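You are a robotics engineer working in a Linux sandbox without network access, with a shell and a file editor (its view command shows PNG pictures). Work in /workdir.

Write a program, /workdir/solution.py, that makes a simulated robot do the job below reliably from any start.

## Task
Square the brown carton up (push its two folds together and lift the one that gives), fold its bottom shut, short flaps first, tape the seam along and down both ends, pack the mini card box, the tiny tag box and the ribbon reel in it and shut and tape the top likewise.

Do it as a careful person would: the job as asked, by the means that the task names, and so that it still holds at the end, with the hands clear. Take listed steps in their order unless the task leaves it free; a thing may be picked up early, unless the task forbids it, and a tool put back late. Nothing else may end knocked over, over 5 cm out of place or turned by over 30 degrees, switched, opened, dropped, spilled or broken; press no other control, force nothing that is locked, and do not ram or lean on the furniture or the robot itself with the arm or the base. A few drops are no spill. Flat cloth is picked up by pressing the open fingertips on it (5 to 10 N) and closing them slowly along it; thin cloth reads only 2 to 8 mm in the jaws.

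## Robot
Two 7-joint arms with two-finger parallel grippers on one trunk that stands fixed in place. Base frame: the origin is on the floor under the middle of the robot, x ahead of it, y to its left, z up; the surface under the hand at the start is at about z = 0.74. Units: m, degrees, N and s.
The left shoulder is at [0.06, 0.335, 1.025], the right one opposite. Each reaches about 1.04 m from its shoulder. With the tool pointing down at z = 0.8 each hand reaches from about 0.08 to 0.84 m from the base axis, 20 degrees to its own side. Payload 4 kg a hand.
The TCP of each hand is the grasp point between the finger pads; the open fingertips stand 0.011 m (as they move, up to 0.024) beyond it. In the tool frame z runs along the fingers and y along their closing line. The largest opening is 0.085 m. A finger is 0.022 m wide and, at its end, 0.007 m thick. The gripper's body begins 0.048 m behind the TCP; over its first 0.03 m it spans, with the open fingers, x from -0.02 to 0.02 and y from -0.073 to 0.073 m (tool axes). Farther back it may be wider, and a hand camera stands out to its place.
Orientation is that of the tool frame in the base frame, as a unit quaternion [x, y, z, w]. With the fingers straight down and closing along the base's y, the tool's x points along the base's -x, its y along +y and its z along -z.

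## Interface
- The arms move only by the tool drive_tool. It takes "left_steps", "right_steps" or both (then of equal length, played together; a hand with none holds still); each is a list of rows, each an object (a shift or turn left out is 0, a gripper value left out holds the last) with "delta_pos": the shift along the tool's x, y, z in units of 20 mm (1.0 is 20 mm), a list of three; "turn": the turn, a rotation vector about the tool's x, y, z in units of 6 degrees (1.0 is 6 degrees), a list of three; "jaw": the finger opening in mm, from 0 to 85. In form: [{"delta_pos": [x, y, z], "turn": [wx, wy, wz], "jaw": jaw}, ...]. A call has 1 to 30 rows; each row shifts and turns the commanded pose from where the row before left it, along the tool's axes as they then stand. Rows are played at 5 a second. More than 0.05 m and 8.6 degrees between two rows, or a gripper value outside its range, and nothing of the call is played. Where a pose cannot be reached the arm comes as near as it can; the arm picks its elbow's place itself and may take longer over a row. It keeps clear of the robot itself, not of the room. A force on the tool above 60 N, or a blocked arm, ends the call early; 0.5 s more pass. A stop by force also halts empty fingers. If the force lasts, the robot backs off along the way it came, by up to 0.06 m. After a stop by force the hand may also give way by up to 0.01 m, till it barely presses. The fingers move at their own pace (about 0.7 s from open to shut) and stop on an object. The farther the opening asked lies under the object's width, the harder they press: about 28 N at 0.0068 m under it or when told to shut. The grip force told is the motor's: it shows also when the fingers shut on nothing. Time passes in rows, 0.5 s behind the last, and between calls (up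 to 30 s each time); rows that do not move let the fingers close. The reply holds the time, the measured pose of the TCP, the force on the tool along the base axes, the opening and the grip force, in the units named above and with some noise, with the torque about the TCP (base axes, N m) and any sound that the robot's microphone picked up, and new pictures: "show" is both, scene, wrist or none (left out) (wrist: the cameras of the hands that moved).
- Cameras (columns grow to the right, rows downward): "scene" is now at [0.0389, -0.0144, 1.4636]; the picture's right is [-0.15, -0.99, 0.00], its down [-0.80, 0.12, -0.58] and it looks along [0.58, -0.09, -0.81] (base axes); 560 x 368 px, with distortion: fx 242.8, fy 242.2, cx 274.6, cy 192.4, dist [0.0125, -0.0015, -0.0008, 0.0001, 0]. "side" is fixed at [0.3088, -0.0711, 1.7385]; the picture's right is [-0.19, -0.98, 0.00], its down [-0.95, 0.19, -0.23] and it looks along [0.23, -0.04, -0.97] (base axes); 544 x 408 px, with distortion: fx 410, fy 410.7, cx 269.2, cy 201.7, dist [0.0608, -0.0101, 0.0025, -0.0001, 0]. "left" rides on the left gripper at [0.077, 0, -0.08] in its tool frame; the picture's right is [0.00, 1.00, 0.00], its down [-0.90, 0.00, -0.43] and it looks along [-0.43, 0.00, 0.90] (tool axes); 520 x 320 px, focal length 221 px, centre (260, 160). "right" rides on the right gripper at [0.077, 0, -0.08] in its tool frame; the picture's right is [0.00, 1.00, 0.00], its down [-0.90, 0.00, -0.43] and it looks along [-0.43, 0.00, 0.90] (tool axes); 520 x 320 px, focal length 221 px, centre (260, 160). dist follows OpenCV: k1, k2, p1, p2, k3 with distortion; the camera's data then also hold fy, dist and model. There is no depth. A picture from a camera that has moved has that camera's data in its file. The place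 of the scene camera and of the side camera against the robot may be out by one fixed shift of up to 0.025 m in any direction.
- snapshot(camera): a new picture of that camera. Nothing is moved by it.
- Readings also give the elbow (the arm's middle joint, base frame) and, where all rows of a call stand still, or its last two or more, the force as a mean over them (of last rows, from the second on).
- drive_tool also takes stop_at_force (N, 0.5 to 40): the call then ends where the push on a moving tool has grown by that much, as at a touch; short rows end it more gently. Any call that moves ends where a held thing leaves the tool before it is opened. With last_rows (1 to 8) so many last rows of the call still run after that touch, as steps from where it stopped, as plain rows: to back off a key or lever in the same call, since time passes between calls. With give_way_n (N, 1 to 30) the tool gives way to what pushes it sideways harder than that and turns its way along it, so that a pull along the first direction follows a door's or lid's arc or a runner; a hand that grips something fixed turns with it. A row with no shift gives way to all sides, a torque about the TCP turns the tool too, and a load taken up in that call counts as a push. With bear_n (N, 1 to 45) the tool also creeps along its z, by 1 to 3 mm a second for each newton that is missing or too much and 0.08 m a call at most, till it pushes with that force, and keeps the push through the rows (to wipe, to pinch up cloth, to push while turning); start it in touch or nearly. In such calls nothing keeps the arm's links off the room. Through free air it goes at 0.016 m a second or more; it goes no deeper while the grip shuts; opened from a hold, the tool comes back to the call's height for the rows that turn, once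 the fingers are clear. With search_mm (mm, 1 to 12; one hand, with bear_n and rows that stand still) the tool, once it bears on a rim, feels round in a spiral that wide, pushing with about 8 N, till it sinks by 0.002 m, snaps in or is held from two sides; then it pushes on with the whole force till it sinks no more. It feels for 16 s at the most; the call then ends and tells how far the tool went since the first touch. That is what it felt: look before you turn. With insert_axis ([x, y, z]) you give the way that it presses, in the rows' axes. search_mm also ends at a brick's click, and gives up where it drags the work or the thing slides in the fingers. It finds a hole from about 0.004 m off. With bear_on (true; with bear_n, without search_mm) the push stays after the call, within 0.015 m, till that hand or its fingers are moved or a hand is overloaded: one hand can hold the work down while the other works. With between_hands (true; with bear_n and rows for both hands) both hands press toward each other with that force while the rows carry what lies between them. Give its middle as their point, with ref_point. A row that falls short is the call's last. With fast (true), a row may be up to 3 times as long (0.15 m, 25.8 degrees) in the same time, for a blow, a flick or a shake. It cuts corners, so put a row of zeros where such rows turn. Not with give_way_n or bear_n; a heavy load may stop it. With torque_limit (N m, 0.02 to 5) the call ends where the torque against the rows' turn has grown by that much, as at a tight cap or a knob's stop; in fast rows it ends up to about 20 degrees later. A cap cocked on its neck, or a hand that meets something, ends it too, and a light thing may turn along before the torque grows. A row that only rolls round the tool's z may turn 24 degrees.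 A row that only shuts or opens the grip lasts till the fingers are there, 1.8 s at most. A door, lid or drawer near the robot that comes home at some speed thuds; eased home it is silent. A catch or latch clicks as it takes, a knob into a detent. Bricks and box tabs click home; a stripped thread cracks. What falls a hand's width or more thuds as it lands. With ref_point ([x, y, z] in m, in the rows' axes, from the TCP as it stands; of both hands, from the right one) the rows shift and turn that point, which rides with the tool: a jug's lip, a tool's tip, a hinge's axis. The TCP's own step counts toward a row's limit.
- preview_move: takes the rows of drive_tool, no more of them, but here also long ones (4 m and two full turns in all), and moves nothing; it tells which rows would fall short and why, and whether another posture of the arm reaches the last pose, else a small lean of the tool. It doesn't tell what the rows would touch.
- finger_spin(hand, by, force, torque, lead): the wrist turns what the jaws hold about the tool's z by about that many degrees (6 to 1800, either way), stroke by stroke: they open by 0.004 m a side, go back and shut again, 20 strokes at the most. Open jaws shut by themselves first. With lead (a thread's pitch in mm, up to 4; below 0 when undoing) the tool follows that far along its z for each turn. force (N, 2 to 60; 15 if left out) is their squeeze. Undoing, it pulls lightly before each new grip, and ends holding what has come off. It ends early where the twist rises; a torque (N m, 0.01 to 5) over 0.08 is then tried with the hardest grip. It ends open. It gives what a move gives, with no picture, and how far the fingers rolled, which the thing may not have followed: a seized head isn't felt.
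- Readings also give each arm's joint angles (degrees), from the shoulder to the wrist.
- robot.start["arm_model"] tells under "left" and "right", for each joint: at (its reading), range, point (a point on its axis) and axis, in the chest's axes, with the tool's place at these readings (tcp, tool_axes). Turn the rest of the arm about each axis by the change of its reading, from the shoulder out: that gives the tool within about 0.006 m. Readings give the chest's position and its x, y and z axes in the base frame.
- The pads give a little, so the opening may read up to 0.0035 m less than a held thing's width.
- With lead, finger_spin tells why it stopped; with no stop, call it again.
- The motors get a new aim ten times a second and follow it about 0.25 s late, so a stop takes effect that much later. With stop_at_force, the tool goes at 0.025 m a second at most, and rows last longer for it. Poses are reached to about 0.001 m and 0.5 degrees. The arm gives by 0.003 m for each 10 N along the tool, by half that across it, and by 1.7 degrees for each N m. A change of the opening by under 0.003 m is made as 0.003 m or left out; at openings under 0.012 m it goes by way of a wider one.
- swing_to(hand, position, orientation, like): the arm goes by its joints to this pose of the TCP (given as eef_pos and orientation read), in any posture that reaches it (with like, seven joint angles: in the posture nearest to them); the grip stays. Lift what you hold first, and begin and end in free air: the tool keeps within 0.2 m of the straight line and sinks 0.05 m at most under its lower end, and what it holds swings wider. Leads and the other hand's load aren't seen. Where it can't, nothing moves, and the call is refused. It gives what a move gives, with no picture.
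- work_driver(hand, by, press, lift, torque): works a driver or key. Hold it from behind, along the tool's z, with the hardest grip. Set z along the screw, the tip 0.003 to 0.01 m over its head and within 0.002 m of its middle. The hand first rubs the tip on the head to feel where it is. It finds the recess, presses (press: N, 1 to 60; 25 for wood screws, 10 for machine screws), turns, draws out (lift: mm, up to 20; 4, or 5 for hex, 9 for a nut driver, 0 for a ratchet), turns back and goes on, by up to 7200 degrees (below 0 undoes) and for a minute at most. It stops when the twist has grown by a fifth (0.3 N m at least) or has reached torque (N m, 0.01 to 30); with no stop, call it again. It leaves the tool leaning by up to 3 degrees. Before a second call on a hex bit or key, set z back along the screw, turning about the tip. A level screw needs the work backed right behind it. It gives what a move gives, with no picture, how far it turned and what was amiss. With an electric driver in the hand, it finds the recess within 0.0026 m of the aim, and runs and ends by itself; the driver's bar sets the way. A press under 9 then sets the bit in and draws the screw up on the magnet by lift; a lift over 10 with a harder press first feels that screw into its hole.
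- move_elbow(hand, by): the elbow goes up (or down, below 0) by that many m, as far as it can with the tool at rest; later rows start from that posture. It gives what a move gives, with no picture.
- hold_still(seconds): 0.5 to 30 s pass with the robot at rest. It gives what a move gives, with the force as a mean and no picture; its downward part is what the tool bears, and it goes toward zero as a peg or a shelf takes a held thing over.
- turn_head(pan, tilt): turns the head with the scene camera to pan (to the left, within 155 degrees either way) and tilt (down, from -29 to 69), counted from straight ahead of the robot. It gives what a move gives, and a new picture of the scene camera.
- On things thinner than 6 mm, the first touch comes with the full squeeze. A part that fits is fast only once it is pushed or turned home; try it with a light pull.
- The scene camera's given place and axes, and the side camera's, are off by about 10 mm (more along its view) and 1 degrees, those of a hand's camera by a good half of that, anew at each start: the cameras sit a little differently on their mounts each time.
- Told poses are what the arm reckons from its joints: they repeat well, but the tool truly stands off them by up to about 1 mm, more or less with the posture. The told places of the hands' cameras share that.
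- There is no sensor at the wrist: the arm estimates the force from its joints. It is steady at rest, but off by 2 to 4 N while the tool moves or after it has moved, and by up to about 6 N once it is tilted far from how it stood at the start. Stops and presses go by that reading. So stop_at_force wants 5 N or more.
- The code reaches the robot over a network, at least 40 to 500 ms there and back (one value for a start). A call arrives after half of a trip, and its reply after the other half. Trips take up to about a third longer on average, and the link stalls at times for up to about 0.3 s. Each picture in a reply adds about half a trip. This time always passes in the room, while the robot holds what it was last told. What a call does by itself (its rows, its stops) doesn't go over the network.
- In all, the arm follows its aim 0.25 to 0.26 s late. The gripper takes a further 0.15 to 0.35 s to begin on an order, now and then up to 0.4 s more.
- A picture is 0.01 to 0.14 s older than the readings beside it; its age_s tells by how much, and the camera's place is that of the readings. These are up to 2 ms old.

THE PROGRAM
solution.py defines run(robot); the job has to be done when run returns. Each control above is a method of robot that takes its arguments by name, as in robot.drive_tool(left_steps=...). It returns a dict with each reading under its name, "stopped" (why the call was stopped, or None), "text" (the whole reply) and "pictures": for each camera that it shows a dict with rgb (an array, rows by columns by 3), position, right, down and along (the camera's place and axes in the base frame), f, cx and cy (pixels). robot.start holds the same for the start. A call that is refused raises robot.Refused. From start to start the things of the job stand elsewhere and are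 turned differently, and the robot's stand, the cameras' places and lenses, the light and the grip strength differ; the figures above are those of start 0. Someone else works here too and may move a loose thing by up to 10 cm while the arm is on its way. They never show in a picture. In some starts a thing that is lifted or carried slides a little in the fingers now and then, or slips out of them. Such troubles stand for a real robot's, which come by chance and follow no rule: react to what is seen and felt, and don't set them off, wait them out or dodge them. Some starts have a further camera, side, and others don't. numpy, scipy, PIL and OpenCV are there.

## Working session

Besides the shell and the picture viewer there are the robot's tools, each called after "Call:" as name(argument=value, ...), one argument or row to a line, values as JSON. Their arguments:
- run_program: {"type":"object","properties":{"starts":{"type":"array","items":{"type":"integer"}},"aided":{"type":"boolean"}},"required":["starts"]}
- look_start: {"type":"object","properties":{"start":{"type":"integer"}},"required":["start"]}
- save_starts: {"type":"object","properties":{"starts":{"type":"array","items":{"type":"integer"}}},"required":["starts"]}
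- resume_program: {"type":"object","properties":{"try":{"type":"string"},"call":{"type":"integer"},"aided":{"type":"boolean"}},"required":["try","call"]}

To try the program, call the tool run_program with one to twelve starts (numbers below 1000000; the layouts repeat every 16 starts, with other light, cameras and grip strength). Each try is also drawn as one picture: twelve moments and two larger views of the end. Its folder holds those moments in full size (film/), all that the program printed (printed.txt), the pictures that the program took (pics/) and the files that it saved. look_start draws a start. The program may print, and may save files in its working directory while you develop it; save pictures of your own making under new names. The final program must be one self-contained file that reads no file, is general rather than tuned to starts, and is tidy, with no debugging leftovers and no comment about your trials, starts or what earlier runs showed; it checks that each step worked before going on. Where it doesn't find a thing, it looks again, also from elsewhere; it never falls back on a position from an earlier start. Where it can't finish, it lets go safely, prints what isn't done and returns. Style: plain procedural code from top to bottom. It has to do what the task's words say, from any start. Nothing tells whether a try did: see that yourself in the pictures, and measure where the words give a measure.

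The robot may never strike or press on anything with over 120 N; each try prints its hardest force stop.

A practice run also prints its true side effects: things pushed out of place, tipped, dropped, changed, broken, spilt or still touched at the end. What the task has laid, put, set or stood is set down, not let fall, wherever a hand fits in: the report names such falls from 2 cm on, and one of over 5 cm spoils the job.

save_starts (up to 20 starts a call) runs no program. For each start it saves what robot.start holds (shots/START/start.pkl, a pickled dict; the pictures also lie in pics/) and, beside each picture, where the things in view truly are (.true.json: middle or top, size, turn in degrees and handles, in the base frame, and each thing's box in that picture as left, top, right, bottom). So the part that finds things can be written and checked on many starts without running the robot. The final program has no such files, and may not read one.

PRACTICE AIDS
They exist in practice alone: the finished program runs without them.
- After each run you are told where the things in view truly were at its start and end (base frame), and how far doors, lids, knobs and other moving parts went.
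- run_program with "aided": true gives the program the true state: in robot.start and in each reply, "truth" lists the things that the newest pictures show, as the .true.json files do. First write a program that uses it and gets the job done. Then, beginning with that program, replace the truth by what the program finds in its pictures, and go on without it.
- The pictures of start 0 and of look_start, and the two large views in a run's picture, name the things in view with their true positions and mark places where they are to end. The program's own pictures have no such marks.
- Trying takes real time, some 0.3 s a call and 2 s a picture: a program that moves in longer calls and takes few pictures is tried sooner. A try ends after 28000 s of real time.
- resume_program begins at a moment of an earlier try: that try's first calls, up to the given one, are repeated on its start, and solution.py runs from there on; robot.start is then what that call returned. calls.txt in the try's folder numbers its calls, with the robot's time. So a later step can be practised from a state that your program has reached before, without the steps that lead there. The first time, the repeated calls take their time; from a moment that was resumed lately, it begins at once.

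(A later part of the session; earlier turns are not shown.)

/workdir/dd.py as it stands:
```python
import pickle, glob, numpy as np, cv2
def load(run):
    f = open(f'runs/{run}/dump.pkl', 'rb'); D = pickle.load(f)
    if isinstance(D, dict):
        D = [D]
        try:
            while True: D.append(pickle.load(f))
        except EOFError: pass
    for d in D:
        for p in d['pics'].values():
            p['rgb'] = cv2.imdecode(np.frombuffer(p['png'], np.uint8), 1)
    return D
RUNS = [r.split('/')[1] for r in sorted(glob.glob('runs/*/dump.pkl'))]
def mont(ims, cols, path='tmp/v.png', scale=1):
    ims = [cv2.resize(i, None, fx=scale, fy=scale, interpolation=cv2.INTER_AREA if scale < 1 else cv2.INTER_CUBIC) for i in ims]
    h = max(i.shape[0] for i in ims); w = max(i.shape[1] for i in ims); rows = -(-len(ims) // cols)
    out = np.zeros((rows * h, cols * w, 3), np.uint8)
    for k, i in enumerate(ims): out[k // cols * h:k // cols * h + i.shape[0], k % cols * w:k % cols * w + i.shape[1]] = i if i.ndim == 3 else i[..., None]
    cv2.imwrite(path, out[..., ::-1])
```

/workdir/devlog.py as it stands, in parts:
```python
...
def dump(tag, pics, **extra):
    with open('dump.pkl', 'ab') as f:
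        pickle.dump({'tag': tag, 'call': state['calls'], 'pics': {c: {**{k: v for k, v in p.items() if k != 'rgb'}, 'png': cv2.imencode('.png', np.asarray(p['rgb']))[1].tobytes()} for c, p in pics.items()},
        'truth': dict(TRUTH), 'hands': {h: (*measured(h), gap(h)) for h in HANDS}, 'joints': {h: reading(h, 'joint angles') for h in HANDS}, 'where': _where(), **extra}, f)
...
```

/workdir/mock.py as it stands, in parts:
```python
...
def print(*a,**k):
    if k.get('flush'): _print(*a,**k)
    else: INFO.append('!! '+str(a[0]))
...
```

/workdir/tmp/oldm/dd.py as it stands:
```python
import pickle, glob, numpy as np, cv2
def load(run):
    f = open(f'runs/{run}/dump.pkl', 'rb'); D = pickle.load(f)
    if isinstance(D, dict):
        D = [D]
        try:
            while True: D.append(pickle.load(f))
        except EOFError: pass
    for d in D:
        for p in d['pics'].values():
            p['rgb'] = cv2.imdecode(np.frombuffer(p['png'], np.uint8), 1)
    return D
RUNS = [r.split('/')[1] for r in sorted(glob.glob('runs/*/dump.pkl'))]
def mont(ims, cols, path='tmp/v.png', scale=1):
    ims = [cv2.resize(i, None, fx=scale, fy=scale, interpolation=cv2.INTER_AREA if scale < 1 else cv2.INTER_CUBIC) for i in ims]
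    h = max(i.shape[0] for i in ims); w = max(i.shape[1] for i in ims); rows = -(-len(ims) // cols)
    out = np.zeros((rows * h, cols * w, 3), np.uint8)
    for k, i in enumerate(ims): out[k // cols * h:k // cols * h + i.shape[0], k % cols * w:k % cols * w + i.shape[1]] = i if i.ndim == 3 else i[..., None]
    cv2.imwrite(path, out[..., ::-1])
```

Call:
run_program(
  starts=[418,429,430,431,420,424,425,427,428,423],
  aided=true,
)

```text
start 418: the program ran to its end; ended at 1600 s after 491 calls; force stops 0; side effects: none; picture: runs/056_start418/film.png
truly, at the start (base frame, m): brown carton middle [0.425, -0.06, 0.742], turned -102.0 degrees; mini card box middle [0.477, 0.156, 0.756], turned -95.0 degrees; brown carton inside top [0.387, -0.053, 0.811], turned -102.0 degrees; tiny tag box middle [0.382, 0.115, 0.754], turned 128.0 degrees; ribbon reel middle [0.593, 0.057, 0.753], turned -128.0 degrees; brown carton back top flap middle [0.477, -0.209, 0.75], turned to 0.0 degrees (shut 90.0, open 0.0); red tape gun middle [0.462, -0.389, 0.769], turned 16.0 degrees; brown carton back wall middle [0.398, -0.193, 0.75], turned to 178.0 degrees (shut 90.0, open 0.0); brown carton back bottom flap middle [0.32, -0.177, 0.75], turned to 0.0 degrees (shut 90.0, open 0.0); brown carton front top flap middle [0.504, -0.077, 0.742], turned to 0.0 degrees (shut 90.0, open 0.0); brown carton left top flap middle [0.506, -0.049, 0.748], turned to 0.0 degrees (shut 90.0, open 0.0); brown carton left wall middle [0.431, -0.033, 0.748], turned to 2.0 degrees (shut 90.0, open 0.0); carton leaflet middle [0.793, -0.139, 0.873], turned -88.0 degrees; brown carton front bottom flap middle [0.347, -0.044, 0.742], turned to 0.0 degrees (shut 90.0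, open 0.0); brown carton left bottom flap middle [0.356, -0.018, 0.748], turned to 0.0 degrees (shut 90.0, open 0.0)
truly, at the end (base frame, m): brown carton middle [0.45, -0.116, 0.787], turned 31.0 degrees; mini card box middle [0.548, -0.146, 0.763], turned -58.0 degrees; brown carton inside top [0.486, -0.175, 0.748], turned 31.0 degrees; tiny tag box middle [0.435, -0.216, 0.761], turned 123.0 degrees; ribbon reel middle [0.492, -0.182, 0.757], turned -140.0 degrees; red tape gun middle [0.474, -0.389, 0.769], turned 18.0 degrees
truly, parts that move: brown carton back top flap turns from 90 (shut) to 0 (open) degrees: 0 at the start, -50.5 to 90.4 on the way, 90.2 at the end; brown carton back wall turns from 90 (shut) to 0 (open) degrees: 178 at the start, 45 to 178 on the way, 91.6 at the end; brown carton back bottom flap turns from 90 (shut) to 0 (open) degrees: 0 at the start, -0.7 to 90.4 on the way, 90 at the end; brown carton front top flap turns from 90 (shut) to 0 (open) degrees: 0 at the start, -45.8 to 90.4 on the way, 90.4 at the end; brown carton left top flap turns from 90 (shut) to 0 (open) degrees: 0 at the start, 0 to 140.8 on the way, 90 at the end; brown carton left wall turns from 90 (shut) to 0 (open) degrees: 2 at the start, 2 to 135 on the way, 88.4 at the end; brown carton front bottom flap turns from 90 (shut) to 0 (open) degrees: 0 at the start, -1.5 to 90.4 on the way, 90 at the end; brown carton left bottom flap turns from 90 (shut) to 0 (open) degrees: 0 at the start, 0 to 147.2 on the way, 89.7 at the end
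tape_seam: forced trouble 1

start 429: the program ran to its end; ended at 1500 s after 496 calls; force stops 0; side effects: none; picture: runs/056_start429/film.png
truly, at the start (base frame, m): brown carton middle [0.512, -0.137, 0.742], turned -98.0 degrees; mini card box middle [0.558, 0.03, 0.756], turned 176.0 degrees; brown carton inside top [0.473, -0.131, 0.811], turned -98.0 degrees; tiny tag box middle [0.43, 0.05, 0.754], turned -133.0 degrees; ribbon reel middle [0.703, 0.001, 0.753], turned 137.0 degrees; brown carton back wall middle [0.493, -0.27, 0.75], turned to 178.0 degrees (shut 90.0, open 0.0); red tape gun middle [0.534, -0.513, 0.769], turned 1.0 degrees; brown carton back top flap middle [0.572, -0.282, 0.75], turned to 0.0 degrees (shut 90.0, open 0.0); brown carton back bottom flap middle [0.414, -0.259, 0.75], turned to 0.0 degrees (shut 90.0, open 0.0); brown carton front top flap middle [0.591, -0.148, 0.742], turned to 0.0 degrees (shut 90.0, open 0.0); brown carton left bottom flap middle [0.44, -0.099, 0.748], turned to 0.0 degrees (shut 90.0, open 0.0); brown carton left wall middle [0.516, -0.109, 0.748], turned to 2.0 degrees (shut 90.0, open 0.0); brown carton front bottom flap middle [0.433, -0.125, 0.742], turned to 0.0 degrees (shut 90.0, open 0.0); brown carton left top flap middle [0.591, -0.12, 0.748], turned to 0.0 degrees (shut 90.0, open 0.0)
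truly, at the end (base frame, m): brown carton middle [0.472, -0.141, 0.787], turned 24.0 degrees; mini card box middle [0.563, -0.185, 0.763], turned -67.0 degrees; brown carton inside top [0.5, -0.205, 0.748], turned 24.0 degrees; tiny tag box middle [0.443, -0.24, 0.761], turned -65.0 degrees; ribbon reel middle [0.503, -0.214, 0.756], turned 117.0 degrees; red tape gun middle [0.546, -0.511, 0.769], turned 2.0 degrees
truly, parts that move: brown carton back wall turns from 90 (shut) to 0 (open) degrees: 178 at the start, 45 to 178 on the way, 90.7 at the end; brown carton back top flap turns from 90 (shut) to 0 (open) degrees: 0 at the start, -50.5 to 90.3 on the way, 90.2 at the end; brown carton back bottom flap turns from 90 (shut) to 0 (open) degrees: 0 at the start, -0.2 to 90.4 on the way, 90 at the end; brown carton front top flap turns from 90 (shut) to 0 (open) degrees: 0 at the start, -44.8 to 90.4 on the way, 90.4 at the end; brown carton left bottom flap turns from 90 (shut) to 0 (open) degrees: 0 at the start, 0 to 136.7 on the way, 89.7 at the end; brown carton left wall turns from 90 (shut) to 0 (open) degrees: 2 at the start, 2 to 135 on the way, 89.3 at the end; brown carton front bottom flap turns from 90 (shut) to 0 (open) degrees: 0 at the start, -1.5 to 90.4 on the way, 90 at the end; brown carton left top flap turns from 90 (shut) to 0 (open) degrees: 0 at the start, 0 to 140.9 on the way, 90 at the end
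tape_seam: forced trouble 2

start 430: the program ran to its end; ended at 1686 s after 558 calls; force stops 0; side effects: none; picture: runs/056_start430/film.png
truly, at the start (base frame, m): brown carton middle [0.431, -0.161, 0.742], turned -21.0 degrees; mini card box middle [0.616, 0.067, 0.756], turned 98.0 degrees; brown carton inside top [0.417, -0.198, 0.811], turned -21.0 degrees; tiny tag box middle [0.343, 0.062, 0.754], turned -54.0 degrees; ribbon reel middle [0.451, 0.032, 0.753], turned 25.0 degrees; brown carton back bottom flap middle [0.528, -0.285, 0.75], turned to 0.0 degrees (shut 90.0, open 0.0); brown carton front bottom flap middle [0.402, -0.236, 0.742], turned to 0.0 degrees (shut 90.0, open 0.0); brown carton back wall middle [0.557, -0.21, 0.75], turned to 178.0 degrees (shut 90.0, open 0.0); brown carton left bottom flap middle [0.378, -0.222, 0.748], turned to 0.0 degrees (shut 90.0, open 0.0); brown carton left wall middle [0.405, -0.151, 0.748], turned to 2.0 degrees (shut 90.0, open 0.0); brown carton back top flap middle [0.586, -0.136, 0.75], turned to 0.0 degrees (shut 90.0, open 0.0); brown carton front top flap middle [0.46, -0.087, 0.742], turned to 0.0 degrees (shut 90.0, open 0.0); brown carton left top flap middle [0.433, -0.08, 0.748], turned to 0.0 degrees (shut 90.0, open 0.0); carton leaflet middle [0.792, -0.284, 0.873], turned -87.0 degrees; red tape gun middle [0.51, -0.546, 0.769], turned 8.0 degrees
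truly, at the end (base frame, m): brown carton middle [0.458, -0.148, 0.787], turned 24.0 degrees; mini card box middle [0.543, -0.193, 0.763], turned 115.0 degrees; brown carton inside top [0.486, -0.212, 0.748], turned 24.0 degrees; tiny tag box middle [0.344, 0.06, 0.765], turned -54.0 degrees; ribbon reel middle [0.451, 0.032, 0.753], turned 25.0 degrees; red tape gun middle [0.511, -0.551, 0.769], turned 7.0 degrees; brown carton left top flap middle [0.4, -0.25, 0.864], turned to -0.0 degrees (shut 90.0, open 0.0); brown carton back top flap middle [0.525, -0.286, 0.864], turned to -25.7 degrees (shut 90.0, open 0.0)
truly, parts that move: brown carton back bottom flap turns from 90 (shut) to 0 (open) degrees: 0 at the start, -1.5 to 90.4 on the way, 90 at the end; brown carton front bottom flap turns from 90 (shut) to 0 (open) degrees: 0 at the start, -1.5 to 90.4 on the way, 90.3 at the end; brown carton back wall turns from 90 (shut) to 0 (open) degrees: 178 at the start, 45 to 178 on the way, 92.6 at the end; brown carton left bottom flap turns from 90 (shut) to 0 (open) degrees: 0 at the start, 0 to 148.1 on the way, 90 at the end; brown carton left wall turns from 90 (shut) to 0 (open) degrees: 2 at the start, 2 to 135 on the way, 87.4 at the end; brown carton back top flap turns from 90 (shut) to 0 (open) degrees: 0 at the start, -50.4 to 3.8 on the way, -25.7 at the end; brown carton front top flap turns from 90 (shut) to 0 (open) degrees: 0 at the start, -44.8 to 2.7 on the way, -22.4 at the end; brown carton left top flap turns from 90 (shut) to 0 (open) degrees: 0 at the start, 0 to 0 on the way, -0 at the end
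tape_seam: forced trouble 3
pack: the tiny tag box is nowhere to be seen
pack: the tiny tag box is nowhere to be seen
pack: the tiny tag box is nowhere to be seen
pack: the tiny tag box is nowhere to be seen
pack: the tiny tag box is nowhere to be seen
pack: the tiny tag box is nowhere to be seen
pack: the tiny tag box is nowhere to be seen
Given up: pack failed 7 times. Not done: pack the three things, shut and tape its top.

start 431: the program ran to its end; ended at 1697 s after 590 calls; force stops 0; side effects: none; picture: runs/056_start431/film.png
truly, at the start (base frame, m): brown carton middle [0.502, -0.161, 0.742], turned -112.0 degrees; mini card box middle [0.484, 0.086, 0.756], turned 90.0 degrees; brown carton inside top [0.465, -0.146, 0.811], turned -112.0 degrees; tiny tag box middle [0.373, 0.076, 0.754], turned -65.0 degrees; ribbon reel middle [0.676, 0.113, 0.753], turned 144.0 degrees; brown carton back wall middle [0.45, -0.286, 0.75], turned to 178.0 degrees (shut 90.0, open 0.0); brown carton back top flap middle [0.524, -0.316, 0.75], turned to 0.0 degrees (shut 90.0, open 0.0); brown carton back bottom flap middle [0.376, -0.255, 0.75], turned to 0.0 degrees (shut 90.0, open 0.0); brown carton left wall middle [0.512, -0.135, 0.748], turned to 2.0 degrees (shut 90.0, open 0.0); brown carton front top flap middle [0.576, -0.191, 0.742], turned to 0.0 degrees (shut 90.0, open 0.0); brown carton left top flap middle [0.583, -0.164, 0.748], turned to 0.0 degrees (shut 90.0, open 0.0); brown carton front bottom flap middle [0.428, -0.13, 0.742], turned to 0.0 degrees (shut 90.0, open 0.0); brown carton left bottom flap middle [0.442, -0.106, 0.748], turned to 0.0 degrees (shut 90.0, open 0.0); red tape gun middle [0.485, -0.491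, 0.769], turned -8.0 degrees; carton leaflet middle [0.865, -0.207, 0.873], turned -73.0 degrees
truly, at the end (base frame, m): brown carton middle [0.462, -0.143, 0.787], turned 22.0 degrees; mini card box middle [0.553, -0.19, 0.763], turned 112.0 degrees; brown carton inside top [0.487, -0.208, 0.748], turned 22.0 degrees; tiny tag box middle [0.428, -0.239, 0.761], turned -66.0 degrees; ribbon reel middle [0.491, -0.216, 0.757], turned 118.0 degrees; red tape gun middle [0.493, -0.493, 0.769], turned -7.0 degrees
truly, parts that move: brown carton back wall turns from 90 (shut) to 0 (open) degrees: 178 at the start, 45 to 178 on the way, 91.2 at the end; brown carton back top flap turns from 90 (shut) to 0 (open) degrees: 0 at the start, -51 to 90.4 on the way, 90.1 at the end; brown carton back bottom flap turns from 90 (shut) to 0 (open) degrees: 0 at the start, -0.3 to 90.4 on the way, 90 at the end; brown carton left wall turns from 90 (shut) to 0 (open) degrees: 2 at the start, 2 to 135 on the way, 88.8 at the end; brown carton front top flap turns from 90 (shut) to 0 (open) degrees: 0 at the start, -44.8 to 90.4 on the way, 90.4 at the end; brown carton left top flap turns from 90 (shut) to 0 (open) degrees: 0 at the start, 0 to 141 on the way, 90 at the end; brown carton front bottom flap turns from 90 (shut) to 0 (open) degrees: 0 at the start, -1.5 to 90.4 on the way, 90 at the end; brown carton left bottom flap turns from 90 (shut) to 0 (open) degrees: 0 at the start, 0 to 138.3 on the way, 89.7 at the end
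tape_seam: forced trouble 4
tape_seam: the tape doesn't stick on the far end

start 420: the program ran to its end; ended at 1680 s after 564 calls; force stops 0; side effects: tee basket was pushed out of place; picture: runs/056_start420/film.png
truly, at the start (base frame, m): brown carton middle [0.496, -0.151, 0.742], turned -90.0 degrees; mini card box middle [0.635, 0.071, 0.756], turned 21.0 degrees; brown carton inside top [0.456, -0.151, 0.811], turned -90.0 degrees; tiny tag box middle [0.327, 0.001, 0.754], turned -179.0 degrees; ribbon reel middle [0.493, 0.04, 0.753], turned -120.0 degrees; brown carton back wall middle [0.496, -0.286, 0.75], turned to 178.0 degrees (shut 90.0, open 0.0); brown carton back top flap middle [0.576, -0.286, 0.75], turned to 0.0 degrees (shut 90.0, open 0.0); brown carton back bottom flap middle [0.416, -0.286, 0.75], turned to 0.0 degrees (shut 90.0, open 0.0); red tape gun middle [0.448, -0.507, 0.769], turned 23.0 degrees; brown carton front top flap middle [0.576, -0.151, 0.742], turned to 0.0 degrees (shut 90.0, open 0.0); brown carton left wall middle [0.496, -0.123, 0.748], turned to 2.0 degrees (shut 90.0, open 0.0); brown carton left top flap middle [0.572, -0.123, 0.748], turned to 0.0 degrees (shut 90.0, open 0.0); brown carton front bottom flap middle [0.416, -0.151, 0.742], turned to 0.0 degrees (shut 90.0, open 0.0); brown carton left bottom flap middle [0.419, -0.123, 0.748], turned to 0.0 degrees (shut 90.0, open 0.0); carton leaflet middle [0.823, -0.16, 0.873], turned -88.0 degrees
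truly, at the end (base frame, m): brown carton middle [0.457, -0.142, 0.787], turned 27.0 degrees; mini card box middle [0.553, -0.181, 0.763], turned 118.0 degrees; brown carton inside top [0.488, -0.204, 0.748], turned 27.0 degrees; tiny tag box middle [0.436, -0.242, 0.761], turned -59.0 degrees; ribbon reel middle [0.494, -0.211, 0.757], turned -126.0 degrees; red tape gun middle [0.453, -0.502, 0.769], turned 23.0 degrees
truly, parts that move: brown carton back wall turns from 90 (shut) to 0 (open) degrees: 178 at the start, 45 to 178 on the way, 91.6 at the end; brown carton back top flap turns from 90 (shut) to 0 (open) degrees: 0 at the start, -51.6 to 90.4 on the way, 90.3 at the end; brown carton back bottom flap turns from 90 (shut) to 0 (open) degrees: 0 at the start, -1.5 to 90.4 on the way, 90 at the end; brown carton front top flap turns from 90 (shut) to 0 (open) degrees: 0 at the start, -44.1 to 90.4 on the way, 90.4 at the end; brown carton left wall turns from 90 (shut) to 0 (open) degrees: 2 at the start, 2 to 135 on the way, 88.4 at the end; brown carton left top flap turns from 90 (shut) to 0 (open) degrees: 0 at the start, 0 to 140.9 on the way, 90 at the end; brown carton front bottom flap turns from 90 (shut) to 0 (open) degrees: 0 at the start, -1.5 to 90.4 on the way, 90 at the end; brown carton left bottom flap turns from 90 (shut) to 0 (open) degrees: 0 at the start, 0 to 151.2 on the way, 89.7 at the end
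tape_seam: the gun has shifted in the fingers
tape_seam: forced trouble 1

start 424: the program ran to its end; ended at 1556 s after 542 calls; force stops 0; side effects: tee basket was pushed out of place; picture: runs/056_start424/film.png
truly, at the start (base frame, m): brown carton middle [0.427, 0.005, 0.742], turned -97.0 degrees; mini card box middle [0.566, 0.169, 0.756], turned -73.0 degrees; brown carton inside top [0.388, 0.01, 0.811], turned -97.0 degrees; tiny tag box middle [0.295, 0.215, 0.754], turned 57.0 degrees; ribbon reel middle [0.29, 0.118, 0.753], turned -162.0 degrees; brown carton back wall middle [0.411, -0.129, 0.75], turned to 178.0 degrees (shut 90.0, open 0.0); brown carton back top flap middle [0.49, -0.139, 0.75], turned to 0.0 degrees (shut 90.0, open 0.0); brown carton front top flap middle [0.506, -0.005, 0.742], turned to 0.0 degrees (shut 90.0, open 0.0); brown carton left wall middle [0.43, 0.032, 0.748], turned to 2.0 degrees (shut 90.0, open 0.0); brown carton left top flap middle [0.506, 0.023, 0.748], turned to 0.0 degrees (shut 90.0, open 0.0); brown carton back bottom flap middle [0.331, -0.12, 0.75], turned to 0.0 degrees (shut 90.0, open 0.0); brown carton front bottom flap middle [0.347, 0.014, 0.742], turned to 0.0 degrees (shut 90.0, open 0.0); brown carton left bottom flap middle [0.355, 0.041, 0.748], turned to 0.0 degrees (shut 90.0, open 0.0); red tape gun middle [0.497, -0.329, 0.769], turned 17.0 degrees; carton leaflet middle [0.82, -0.036, 0.873], turned -78.0 degrees
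truly, at the end (base frame, m): brown carton middle [0.427, -0.075, 0.787], turned 35.0 degrees; mini card box middle [0.527, -0.099, 0.763], turned -54.0 degrees; tiny tag box middle [0.419, -0.175, 0.761], turned 128.0 degrees; ribbon reel middle [0.472, -0.136, 0.757], turned -123.0 degrees
truly, parts that move: brown carton back wall turns from 90 (shut) to 0 (open) degrees: 178 at the start, 45 to 178 on the way, 91.6 at the end; brown carton back top flap turns from 90 (shut) to 0 (open) degrees: 0 at the start, -51.8 to 90.4 on the way, 90.1 at the end; brown carton front top flap turns from 90 (shut) to 0 (open) degrees: 0 at the start, -44.8 to 90.4 on the way, 90.4 at the end; brown carton left wall turns from 90 (shut) to 0 (open) degrees: 2 at the start, 2 to 135 on the way, 88.4 at the end; brown carton left top flap turns from 90 (shut) to 0 (open) degrees: 0 at the start, 0 to 140.8 on the way, 90 at the end; brown carton back bottom flap turns from 90 (shut) to 0 (open) degrees: 0 at the start, -0.5 to 90.4 on the way, 90 at the end; brown carton front bottom flap turns from 90 (shut) to 0 (open) degrees: 0 at the start, -1.5 to 90.4 on the way, 90 at the end; brown carton left bottom flap turns from 90 (shut) to 0 (open) degrees: 0 at the start, 0 to 144.4 on the way, 89.7 at the end
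tape_seam: forced trouble 2

start 425: the program ran to its end; ended at 1620 s after 562 calls; force stops 0; side effects: none; picture: runs/056_start425/film.png
truly, at the start (base frame, m): brown carton middle [0.585, -0.119, 0.742], turned -74.0 degrees; mini card box middle [0.732, 0.092, 0.756], turned 111.0 degrees; brown carton inside top [0.547, -0.13, 0.811], turned -74.0 degrees; tiny tag box middle [0.433, 0.109, 0.754], turned 42.0 degrees; ribbon reel middle [0.613, 0.058, 0.753], turned 65.0 degrees; brown carton back bottom flap middle [0.545, -0.27, 0.75], turned to 0.0 degrees (shut 90.0, open 0.0); brown carton front bottom flap middle [0.508, -0.141, 0.742], turned to 0.0 degrees (shut 90.0, open 0.0); brown carton back wall middle [0.622, -0.248, 0.75], turned to 178.0 degrees (shut 90.0, open 0.0); brown carton left bottom flap middle [0.504, -0.113, 0.748], turned to 0.0 degrees (shut 90.0, open 0.0); brown carton left wall middle [0.577, -0.092, 0.748], turned to 2.0 degrees (shut 90.0, open 0.0); brown carton back top flap middle [0.699, -0.226, 0.75], turned to 0.0 degrees (shut 90.0, open 0.0); brown carton front top flap middle [0.662, -0.096, 0.742], turned to 0.0 degrees (shut 90.0, open 0.0); brown carton left top flap middle [0.65, -0.071, 0.748], turned to 0.0 degrees (shut 90.0, open 0.0); red tape gun middle [0.559, -0.508, 0.769], turned 15.0 degrees; carton leaflet middle [0.879, -0.257, 0.873], turned -92.0 degrees
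truly, at the end (base frame, m): brown carton middle [0.461, -0.15, 0.787], turned 24.0 degrees; mini card box middle [0.556, -0.197, 0.763], turned 116.0 degrees; brown carton inside top [0.489, -0.213, 0.748], turned 24.0 degrees; tiny tag box middle [0.443, -0.265, 0.761], turned 118.0 degrees; ribbon reel middle [0.499, -0.232, 0.756], turned 18.0 degrees; red tape gun middle [0.57, -0.508, 0.769], turned 16.0 degrees
truly, parts that move: brown carton back bottom flap turns from 90 (shut) to 0 (open) degrees: 0 at the start, -1.5 to 90.5 on the way, 90 at the end; brown carton front bottom flap turns from 90 (shut) to 0 (open) degrees: 0 at the start, -1.5 to 90.5 on the way, 90 at the end; brown carton back wall turns from 90 (shut) to 0 (open) degrees: 178 at the start, 45 to 178 on the way, 91.3 at the end; brown carton left bottom flap turns from 90 (shut) to 0 (open) degrees: 0 at the start, 0 to 143.8 on the way, 89.7 at the end; brown carton left wall turns from 90 (shut) to 0 (open) degrees: 2 at the start, 2 to 135 on the way, 88.7 at the end; brown carton back top flap turns from 90 (shut) to 0 (open) degrees: 0 at the start, -49.2 to 90.4 on the way, 90.2 at the end; brown carton front top flap turns from 90 (shut) to 0 (open) degrees: 0 at the start, -45.8 to 90.4 on the way, 90.4 at the end; brown carton left top flap turns from 90 (shut) to 0 (open) degrees: 0 at the start, 0 to 140.8 on the way, 90 at the end
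tape_seam: forced trouble 3
tape_seam: the tape gun has slipped out of the fingers

start 427: the program ran to its end; ended at 1410 s after 489 calls; force stops 0; side effects: none; picture: runs/056_start427/film.png
truly, at the start (base frame, m): brown carton middle [0.502, -0.164, 0.742], turned -100.0 degrees; mini card box middle [0.521, 0.003, 0.756], turned -85.0 degrees; brown carton inside top [0.463, -0.157, 0.811], turned -100.0 degrees; tiny tag box middle [0.622, 0.082, 0.754], turned -178.0 degrees; ribbon reel middle [0.635, -0.028, 0.753], turned 131.0 degrees; brown carton back wall middle [0.478, -0.296, 0.75], turned to 178.0 degrees (shut 90.0, open 0.0); brown carton back bottom flap middle [0.4, -0.282, 0.75], turned to 0.0 degrees (shut 90.0, open 0.0); brown carton back top flap middle [0.557, -0.311, 0.75], turned to 0.0 degrees (shut 90.0, open 0.0); brown carton left wall middle [0.507, -0.136, 0.748], turned to 2.0 degrees (shut 90.0, open 0.0); brown carton left bottom flap middle [0.432, -0.123, 0.748], turned to 0.0 degrees (shut 90.0, open 0.0); brown carton front bottom flap middle [0.424, -0.149, 0.742], turned to 0.0 degrees (shut 90.0, open 0.0); brown carton left top flap middle [0.582, -0.15, 0.748], turned to 0.0 degrees (shut 90.0, open 0.0); brown carton front top flap middle [0.581, -0.178, 0.742], turned to 0.0 degrees (shut 90.0, open 0.0); red tape gun middle [0.571, -0.515, 0.769], turned -5.0 degrees
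truly, at the end (base frame, m): brown carton middle [0.457, -0.147, 0.787], turned 24.0 degrees; mini card box middle [0.543, -0.193, 0.763], turned -65.0 degrees; brown carton inside top [0.485, -0.21, 0.748], turned 24.0 degrees; tiny tag box middle [0.624, 0.082, 0.765], turned -177.0 degrees; ribbon reel middle [0.635, -0.028, 0.753], turned 131.0 degrees; red tape gun middle [0.571, -0.516, 0.769], turned -5.0 degrees; brown carton left top flap middle [0.399, -0.249, 0.864], turned to -0.0 degrees (shut 90.0, open 0.0); brown carton back top flap middle [0.525, -0.285, 0.864], turned to -25.8 degrees (shut 90.0, open 0.0)
truly, parts that move: brown carton back wall turns from 90 (shut) to 0 (open) degrees: 178 at the start, 45 to 178 on the way, 92.7 at the end; brown carton back bottom flap turns from 90 (shut) to 0 (open) degrees: 0 at the start, -0.8 to 90.5 on the way, 90.1 at the end; brown carton back top flap turns from 90 (shut) to 0 (open) degrees: 0 at the start, -50.7 to 3.4 on the way, -25.8 at the end; brown carton left wall turns from 90 (shut) to 0 (open) degrees: 2 at the start, 2 to 135 on the way, 87.3 at the end; brown carton left bottom flap turns from 90 (shut) to 0 (open) degrees: 0 at the start, 0 to 142.7 on the way, 90 at the end; brown carton front bottom flap turns from 90 (shut) to 0 (open) degrees: 0 at the start, -1.5 to 90.4 on the way, 90.3 at the end; brown carton left top flap turns from 90 (shut) to 0 (open) degrees: 0 at the start, 0 to 0 on the way, -0 at the end; brown carton front top flap turns from 90 (shut) to 0 (open) degrees: 0 at the start, -43.9 to 3.3 on the way, -21.7 at the end
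pack: the tiny tag box is nowhere to be seen
pack: the tiny tag box is nowhere to be seen
pack: the tiny tag box is nowhere to be seen
pack: the tiny tag box is nowhere to be seen
pack: the tiny tag box is nowhere to be seen
pack: the tiny tag box is nowhere to be seen
pack: the tiny tag box is nowhere to be seen
Given up: pack failed 7 times. Not done: pack the three things, shut and tape its top.

start 428: the program ran to its end; ended at 1652 s after 508 calls; force stops 0; side effects: none; picture: runs/056_start428/film.png
truly, at the start (base frame, m): brown carton middle [0.467, -0.086, 0.742], turned -20.0 degrees; mini card box middle [0.54, 0.098, 0.756], turned 113.0 degrees; brown carton inside top [0.453, -0.123, 0.811], turned -20.0 degrees; tiny tag box middle [0.347, 0.106, 0.754], turned 89.0 degrees; ribbon reel middle [0.652, 0.126, 0.753], turned 51.0 degrees; brown carton back bottom flap middle [0.565, -0.208, 0.75], turned to 0.0 degrees (shut 90.0, open 0.0); brown carton front bottom flap middle [0.439, -0.161, 0.742], turned to 0.0 degrees (shut 90.0, open 0.0); brown carton left bottom flap middle [0.414, -0.148, 0.748], turned to 0.0 degrees (shut 90.0, open 0.0); brown carton left top flap middle [0.467, -0.005, 0.748], turned to 0.0 degrees (shut 90.0, open 0.0); brown carton front top flap middle [0.494, -0.011, 0.742], turned to 0.0 degrees (shut 90.0, open 0.0); red tape gun middle [0.557, -0.462, 0.769], turned -17.0 degrees; brown carton back wall middle [0.593, -0.133, 0.75], turned to 178.0 degrees (shut 90.0, open 0.0); brown carton left wall middle [0.441, -0.077, 0.748], turned to 2.0 degrees (shut 90.0, open 0.0); brown carton back top flap middle [0.621, -0.058, 0.75], turned to 0.0 degrees (shut 90.0, open 0.0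)
truly, at the end (base frame, m): brown carton middle [0.458, -0.141, 0.787], turned 27.0 degrees; mini card box middle [0.551, -0.18, 0.763], turned 115.0 degrees; brown carton inside top [0.489, -0.203, 0.748], turned 27.0 degrees; tiny tag box middle [0.437, -0.241, 0.761], turned 120.0 degrees; ribbon reel middle [0.494, -0.211, 0.757], turned 36.0 degrees; red tape gun middle [0.565, -0.462, 0.769], turned -17.0 degrees
truly, parts that move: brown carton back bottom flap turns from 90 (shut) to 0 (open) degrees: 0 at the start, -1.2 to 90.4 on the way, 90 at the end; brown carton front bottom flap turns from 90 (shut) to 0 (open) degrees: 0 at the start, -1.5 to 90.4 on the way, 90 at the end; brown carton left bottom flap turns from 90 (shut) to 0 (open) degrees: 0 at the start, 0 to 146.8 on the way, 89.7 at the end; brown carton left top flap turns from 90 (shut) to 0 (open) degrees: 0 at the start, 0 to 140.9 on the way, 90 at the end; brown carton front top flap turns from 90 (shut) to 0 (open) degrees: 0 at the start, -45 to 90.4 on the way, 90.4 at the end; brown carton back wall turns from 90 (shut) to 0 (open) degrees: 178 at the start, 45 to 178 on the way, 91.6 at the end; brown carton left wall turns from 90 (shut) to 0 (open) degrees: 2 at the start, 2 to 135 on the way, 88.4 at the end; brown carton back top flap turns from 90 (shut) to 0 (open) degrees: 0 at the start, -49.8 to 90.3 on the way, 90.1 at the end
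tape_seam: forced trouble 2

start 423: the program ran to its end; ended at 1543 s after 474 calls; force stops 0; side effects: none; picture: runs/056_start423/film.png
truly, at the start (base frame, m): brown carton middle [0.41, -0.111, 0.742], turned -85.0 degrees; mini card box middle [0.455, 0.067, 0.756], turned 16.0 degrees; brown carton inside top [0.371, -0.114, 0.811], turned -85.0 degrees; tiny tag box middle [0.328, 0.102, 0.754], turned 166.0 degrees; ribbon reel middle [0.527, 0.161, 0.753], turned -142.0 degrees; brown carton back top flap middle [0.503, -0.237, 0.75], turned to 0.0 degrees (shut 90.0, open 0.0); brown carton back wall middle [0.423, -0.245, 0.75], turned to 178.0 degrees (shut 90.0, open 0.0); red tape gun middle [0.41, -0.478, 0.769], turned -19.0 degrees; brown carton back bottom flap middle [0.343, -0.253, 0.75], turned to 0.0 degrees (shut 90.0, open 0.0); brown carton left top flap middle [0.484, -0.076, 0.748], turned to 0.0 degrees (shut 90.0, open 0.0); brown carton left wall middle [0.408, -0.083, 0.748], turned to 2.0 degrees (shut 90.0, open 0.0); brown carton front top flap middle [0.49, -0.103, 0.742], turned to 0.0 degrees (shut 90.0, open 0.0); carton leaflet middle [0.699, -0.042, 0.873], turned -94.0 degrees; brown carton left bottom flap middle [0.332, -0.09, 0.748], turned to 0.0 degrees (shut 90.0, open 0.0); brown carton front bottom flap middle [0.331, -0.118, 0.742], turned to 0.0 degrees (shut 90.0, open 0.0)
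truly, at the end (base frame, m): brown carton middle [0.413, -0.059, 0.787], turned 38.0 degrees; mini card box middle [0.515, -0.08, 0.763], turned 129.0 degrees; brown carton inside top [0.456, -0.113, 0.748], turned 38.0 degrees; tiny tag box middle [0.411, -0.161, 0.761], turned -50.0 degrees; ribbon reel middle [0.462, -0.121, 0.757], turned -125.0 degrees; red tape gun middle [0.412, -0.481, 0.769], turned -18.0 degrees; yellow t-shirt middle [0.614, -0.717, 0.777], its own corners (two of the hem, then the upper outer ends) [[0.628, -0.766, 0.745], [0.568, -0.748, 0.746], [0.527, -0.719, 0.745], [0.627, -0.682, 0.746]], the middle of its top edge [0.568, -0.735, 0.791], 18% lying open; t-shirt basket middle [0.602, -0.72, 0.772], turned 0.0 degrees
truly, parts that move: brown carton back top flap turns from 90 (shut) to 0 (open) degrees: 0 at the start, -50.5 to 90.4 on the way, 90.2 at the end; brown carton back wall turns from 90 (shut) to 0 (open) degrees: 178 at the start, 45 to 178 on the way, 90.8 at the end; brown carton back bottom flap turns from 90 (shut) to 0 (open) degrees: 0 at the start, -0.6 to 90.5 on the way, 90 at the end; brown carton left top flap turns from 90 (shut) to 0 (open) degrees: 0 at the start, 0 to 140.8 on the way, 90 at the end; brown carton left wall turns from 90 (shut) to 0 (open) degrees: 2 at the start, 2 to 135 on the way, 89.2 at the end; brown carton front top flap turns from 90 (shut) to 0 (open) degrees: 0 at the start, -45 to 90.4 on the way, 90.4 at the end; brown carton left bottom flap turns from 90 (shut) to 0 (open) degrees: 0 at the start, 0 to 139.3 on the way, 89.7 at the end; brown carton front bottom flap turns from 90 (shut) to 0 (open) degrees: 0 at the start, -1.5 to 90.5 on the way, 90 at the end
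```

View /workdir/runs/056_start420/film.png

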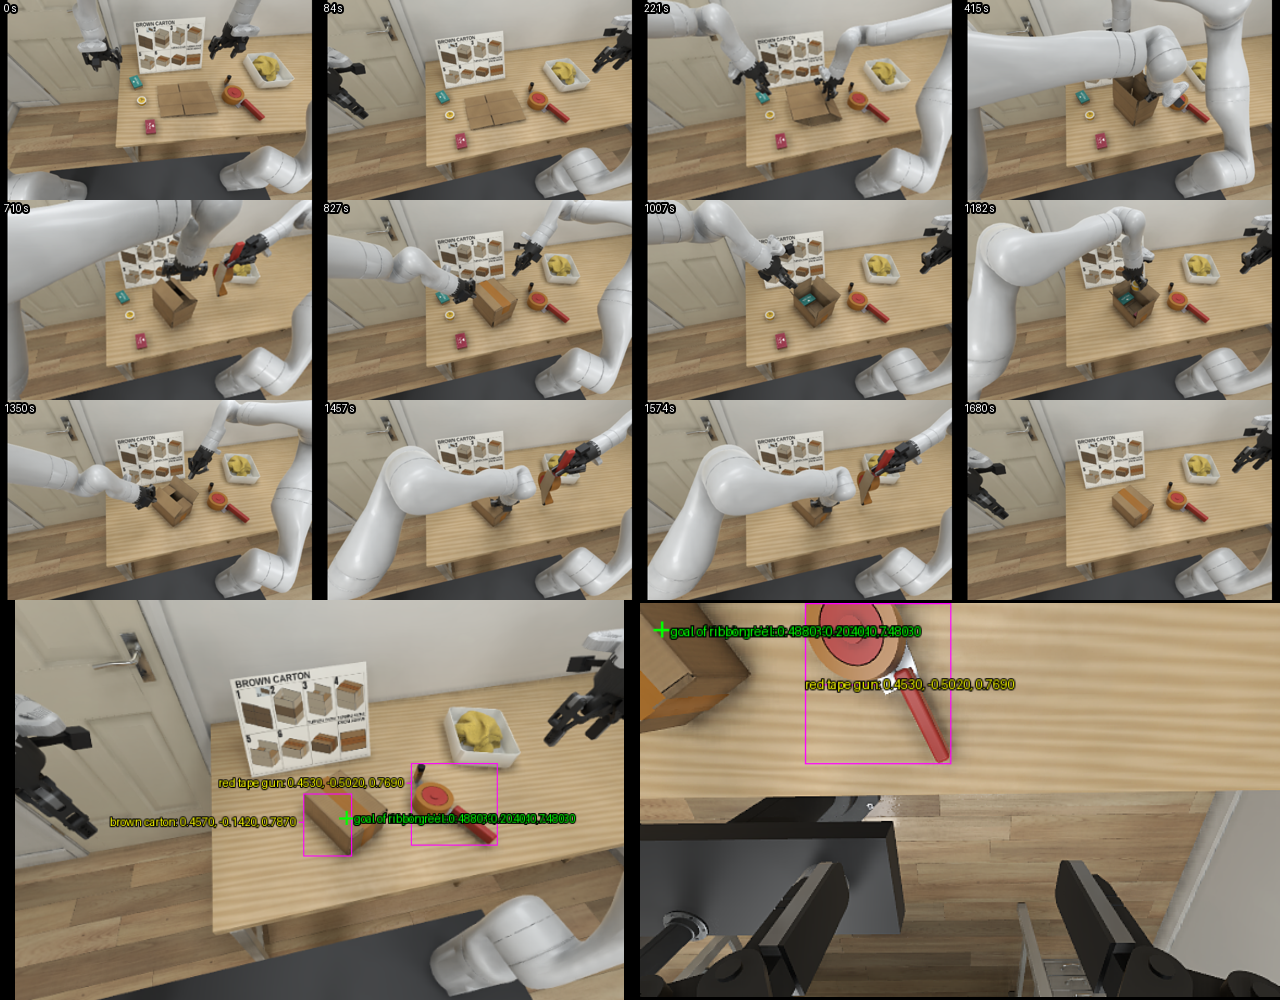

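```bash
cd /workdir; python3 - <<'EOF'
import sys; sys.path.insert(0,'/workdir')
import pickle,glob
known=('brown carton','mini card','tiny tag','ribbon reel','red tape gun','carton leaflet')
for r in sorted(glob.glob('runs/05[56]_*/dump.pkl')):
    f=open(r,'rb'); last={}; out=[]
    try:
        while True:
            d=pickle.load(f)
            for n,t in d['truth'].items():
                if not n.startswith(known):
                    c=[round(x,3) for x in t.get('centre',t.get('top',[0]))]
                    if last.get(n)!=c: out.append('%s #%d %s %s'%(n,d['call'],c,t.get('size','') if n not in last else '')); last[n]=c
    except EOFError: pass
    print(r[5:17],' | '.join(out)[:400])
EOF
```

```text
055_start400 t-shirt basket #433 [0.752, -0.77, 0.772] [0.25, 0.19, 0.065]
055_start401 
055_start403 yellow t-shirt #51 [0.714, -0.767, 0.777]  | t-shirt basket #51 [0.702, -0.77, 0.772] [0.25, 0.19, 0.065]
055_start404 t-shirt basket #51 [0.652, -0.77, 0.772] [0.25, 0.19, 0.065] | yellow t-shirt #51 [0.664, -0.767, 0.777] 
055_start405 t-shirt basket #83 [0.702, -0.82, 0.772] [0.25, 0.19, 0.065] | yellow t-shirt #452 [0.714, -0.817, 0.777] 
055_start406 t-shirt basket #46 [0.702, -0.82, 0.772] [0.25, 0.19, 0.065] | yellow t-shirt #46 [0.714, -0.817, 0.777] 
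055_start407 yellow t-shirt #7 [0.614, -0.717, 0.777]  | t-shirt basket #7 [0.602, -0.72, 0.772] [0.25, 0.19, 0.065]
055_start408 yellow t-shirt #8 [0.664, -0.667, 0.777]  | t-shirt basket #8 [0.652, -0.67, 0.772] [0.25, 0.19, 0.065]
055_start410 yellow t-shirt #7 [0.614, -0.767, 0.777]  | t-shirt basket #7 [0.602, -0.77, 0.772] [0.25, 0.19, 0.065]
055_start413 t-shirt basket #37 [0.702, -0.77, 0.772] [0.25, 0.19, 0.065] | yellow t-shirt #37 [0.714, -0.767, 0.777] 
056_start418 
056_start420 t-shirt basket #51 [0.652, -0.77, 0.772] [0.25, 0.19, 0.065] | yellow t-shirt #51 [0.664, -0.767, 0.777]  | t-shirt basket #463 [0.719, -0.769, 0.772] 
056_start423 yellow t-shirt #7 [0.614, -0.717, 0.777]  | t-shirt basket #7 [0.602, -0.72, 0.772] [0.25, 0.19, 0.065] | door lever #317 [1.022, 0.411, 1.021] 
056_start424 yellow t-shirt #10 [0.664, -0.667, 0.777]  | t-shirt basket #10 [0.652, -0.67, 0.772] [0.25, 0.19, 0.065] | yellow t-shirt #536 [0.773, -0.682, 0.777]  | t-shirt basket #536 [0.761, -0.683, 0.772] 
056_start425 t-shirt basket #46 [0.752, -0.77, 0.772] [0.25, 0.19, 0.065] | yellow t-shirt #46 [0.764, -0.767, 0.777] 
056_start427 
056_start428 
056_start429 t-shirt basket #34 [0.702, -0.77, 0.772] [0.25, 0.19, 0.065] | yellow t-shirt #164 [0.714, -0.767, 0.777] 
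056_start430 t-shirt basket #177 [0.652, -0.82, 0.772] [0.25, 0.19, 0.065] | yellow t-shirt #177 [0.664, -0.817, 0.777] 
056_start431 t-shirt basket #466 [0.702, -0.77, 0.772] [0.25, 0.19, 0.065] | yellow t-shirt #474 [0.714, -0.767, 0.777]  | t-shirt basket #533 [0.713, -0.774, 0.772]  | yellow t-shirt #541 [0.725, -0.771, 0.777] 
```

```bash
cd /workdir && python3 - <<'EOF'
import pickle,glob
for r in ('420','424','431'):
    f=open(f'runs/056_start{r}/dump.pkl','rb'); out=[]
    try:
        while True:
            d=pickle.load(f); t=d['truth'].get('t-shirt basket')
            if t and d['call']>380: out.append('%d:%.3f'%(d['call'],t['centre'][0]))
    except EOFError: pass
    print(r,' '.join(out))
EOF
grep -E "^>> (==|!!!)|swing .* right" runs/056_start420/log.txt | sed -E 's/  +/ /g; s/\[ /[/g' | awk -F'#' '{split($2,a," "); if (a[1]>380) print}' | cut -c1-170; echo; grep -E "^>> (==|!!!)|swing .* right" runs/056_start424/log.txt | sed -E 's/  +/ /g; s/\[ /[/g' | awk -F'#' '{split($2,a," "); if (a[1]>380) print}' | cut -c1-170
```

```text
420 381:0.652 387:0.652 389:0.652 397:0.652 407:0.652 413:0.652 421:0.652 427:0.652 440:0.652 446:0.652 459:0.652 461:0.652 463:0.719 471:0.719 476:0.719 479:0.719 481:0.719 498:0.719 503:0.719 505:0.719 508:0.719 516:0.719 521:0.719 524:0.719 526:0.719 539:0.719 554:0.719 561:0.719
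424 385:0.652 402:0.652 404:0.652 406:0.652 414:0.652 419:0.652 422:0.652 424:0.652 442:0.652 448:0.652 451:0.652 453:0.652 461:0.652 466:0.652 469:0.652 471:0.652 484:0.652 502:0.652 509:0.652 515:0.652 518:0.652 522:0.652 536:0.761 540:0.761
431 466:0.702 474:0.702 479:0.702 482:0.702 484:0.702 492:0.702 500:0.702 517:0.702 523:0.702 528:0.702 531:0.702 533:0.713 541:0.713 546:0.713 549:0.713 551:0.713 565:0.713 581:0.713 587:0.713
>> == #407 t1202 put_in_place
>> == #407 t1202 fold_flaps
 #423 swing fold_long_flap.reach:389 right [-38. 46. -64. 57. 11. 103. -80.] [-37. 45. -60. 57. 8. 102. -78.]
 #436 swing find_box.find_box.park.reach:389 right [-85. 23. -64. 83. 21. 87. 21.] [-86. 24. -66. 83. 22. 87. 20.]
 #442 swing fold_long_flap.reach:389 right [-38. 46. -64. 57. 11. 103. -80.] [-37. 45. -60. 57. 8. 103. -77.]
 #455 swing find_box.find_box.park.reach:389 right [-85. 23. -64. 83. 21. 87. 21.] [-85. 24. -65. 83. 21. 87. 21.]
>> == #459 t1404 tape_seam
>> !!! #486 tape_seam: forced trouble 1
>> == #561 t1671 return_gun

 #381 swing fold_long_flap.reach:389 right [-27. 47. -64. 56. 12. 104. -80.] [-26. 45. -60. 56. 9. 103. -77.]
 #394 swing find_box.find_box.park.reach:389 right [-85. 23. -64. 83. 21. 87. 21.] [-86. 24. -66. 83. 22. 87. 21.]
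>> == #402 t1200 tape_seam
>> !!! #430 tape_seam: forced trouble 2
>> == #515 t1486 return_gun
 #520 swing return_gun.take_gun.reach:389 right [-34. 34. -64. 69. 30. 93. -4.] [-33. 33. -60. 69. 28. 93. -3.]
```

```bash
cd /workdir && python3 - <<'EOF'
import sys; sys.path.insert(0,'/workdir')
from dd import *
for r in ('420','424','431'):
    out=[]
    for d in load('056_start'+r):
        p=d['pics'].get('scene')
        if p is None or d['tag'] not in('box','survey'): continue
        im=p['rgb'].astype(int)[40:200,330:540]; m=(im[...,0]>140)&(im[...,0]-im[...,2]>85)&(abs(im[...,0]-im[...,1])<22)
        ys,xs=np.nonzero(m)
        if len(xs)>60: out.append('%d:(%d,%d)'%(d['call'],np.median(xs),np.median(ys)))
    print(r,' '.join(out))
EOF
for s in 420 424; do echo; awk '/^ #/ && / r \[/' runs/056_start$s/log.txt | sed -E 's/  +/ /g; s/\[ /[/g' | awk '{x=substr($5,2); if ($6<-0.5 && $7+0<1.0) print}' | cut -c1-150 | tail -12; done
```

```text
420 29:(105,90) 44:(105,89) 83:(105,89) 103:(105,89) 115:(105,89) 128:(105,89) 147:(105,90) 166:(105,89) 197:(94,77) 254:(94,77) 276:(93,76) 296:(94,77) 322:(94,76) 346:(94,76) 407:(94,77) 421:(94,76) 440:(94,77) 459:(94,76) 503:(94,77) 561:(93,76)
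424 31:(90,86) 70:(90,86) 87:(90,86) 99:(90,86) 115:(90,86) 134:(90,86) 154:(90,86) 211:(90,87) 234:(90,86) 249:(90,86) 273:(90,86) 297:(90,86) 341:(90,87) 356:(90,86) 375:(90,86) 402:(90,86) 448:(90,86) 515:(77,65) 540:(77,64)
431 29:(107,83) 44:(105,83) 83:(106,83) 103:(106,82) 115:(106,83) 128:(106,83) 147:(106,82) 166:(107,83) 219:(106,82) 281:(106,82) 303:(105,82) 323:(106,83) 349:(106,82) 371:(106,83) 409:(105,82) 424:(107,83) 443:(107,82) 462:(106,82) 528:(107,81) 587:(107,82)

 #494 t1501 withdraw.put_gun_back.let_go.set_jaws:332 r [0.407 -0.541 0.769] e [1 1 0] 0.2 F [-2 -1 0] T [0.2 -0.1 0.2] g50.0 q [-62 48 -46 113 53 43 
 #496 t1503 withdraw.put_gun_back:1723 r [0.407 -0.541 0.887] e [1 1 0] 0.1 F [-1 -1 0] T [0.2 -0.1 -0.1] g50.0 q [-70 38 -59 107 39 58 18]
 #506 t1534 take_gun.reach:385 r [0.411 -0.538 0.837] e [1 1 0] 0.3 F [0 0 -1] T [0.1 0. 0.1] g50.0 q [-66 42 -54 109 44 52 13]
 #507 t1535 take_gun.reach.settle:340 r [0.409 -0.54 0.837] e [0 0 0] 0.2 F [0 1 -2] T [0.1 0.2 0.1] g50.0 q [-66 42 -54 110 44 52 14]
 #509 t1540 take_gun.grip:1536 r [0.409 -0.54 0.766] e [0 0 -1] 0.4 F [-1 -1 -1] T [0.3 0. 0.3] g50.0 q [-60 48 -45 113 53 42 7]
 #510 t1542 take_gun.grip.set_jaws:332 r [0.41 -0.54 0.768] e [0 0 1] 0.4 F [-1 0 0] T [0.2 -0.2 0.1] g22.0 q [-60 48 -45 113 52 42 7]
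 #512 t1546 .take_gun:1710 r [0.441 -0.526 0.88 ] e [-1 -1 -1] 0.3 F [-1 0 -6] T [-0.1 0. 0.1] g22.0 q [-63 40 -57 103 39 59 15]
 #513 t1548 take_gun.set_jaws:332 r [0.44 -0.526 0.88 ] e [-1 0 0] 0.3 F [-2 -1 -6] T [-0.1 0. 0. ] g22.0 q [-63 40 -57 103 39 59 15]
 #548 t1643 .put_gun_back:1720 r [0.44 -0.524 0.92 ] e [-1 1 -1] 0.3 F [-1 -1 -5] T [0.2 0.2 0.2] g22.0 q [-62 34 -54 100 32 62 21]
 #549 t1648 .put_gun_back:1721 r [0.41 -0.539 0.77 ] e [0 0 1] 1.2 F [0 -1 -2] T [0.2 -0.3 0.1] g21.7 q [-59 46 -40 114 48 38 11]
 #550 t1649 put_gun_back.let_go.set_jaws:332 r [0.41 -0.538 0.769] e [0 1 0] 0.2 F [1 0 -2] T [0. 0.2 0.1] g50.0 q [-58 46 -40 113 48 39 11]
 #552 t1651 .put_gun_back:1723 r [0.41 -0.538 0.888] e [0 1 1] 0.3 F [-2 -1 -2] T [0.3 -0.2 -0.1] g50.0 q [-66 35 -53 107 34 55 22]
```

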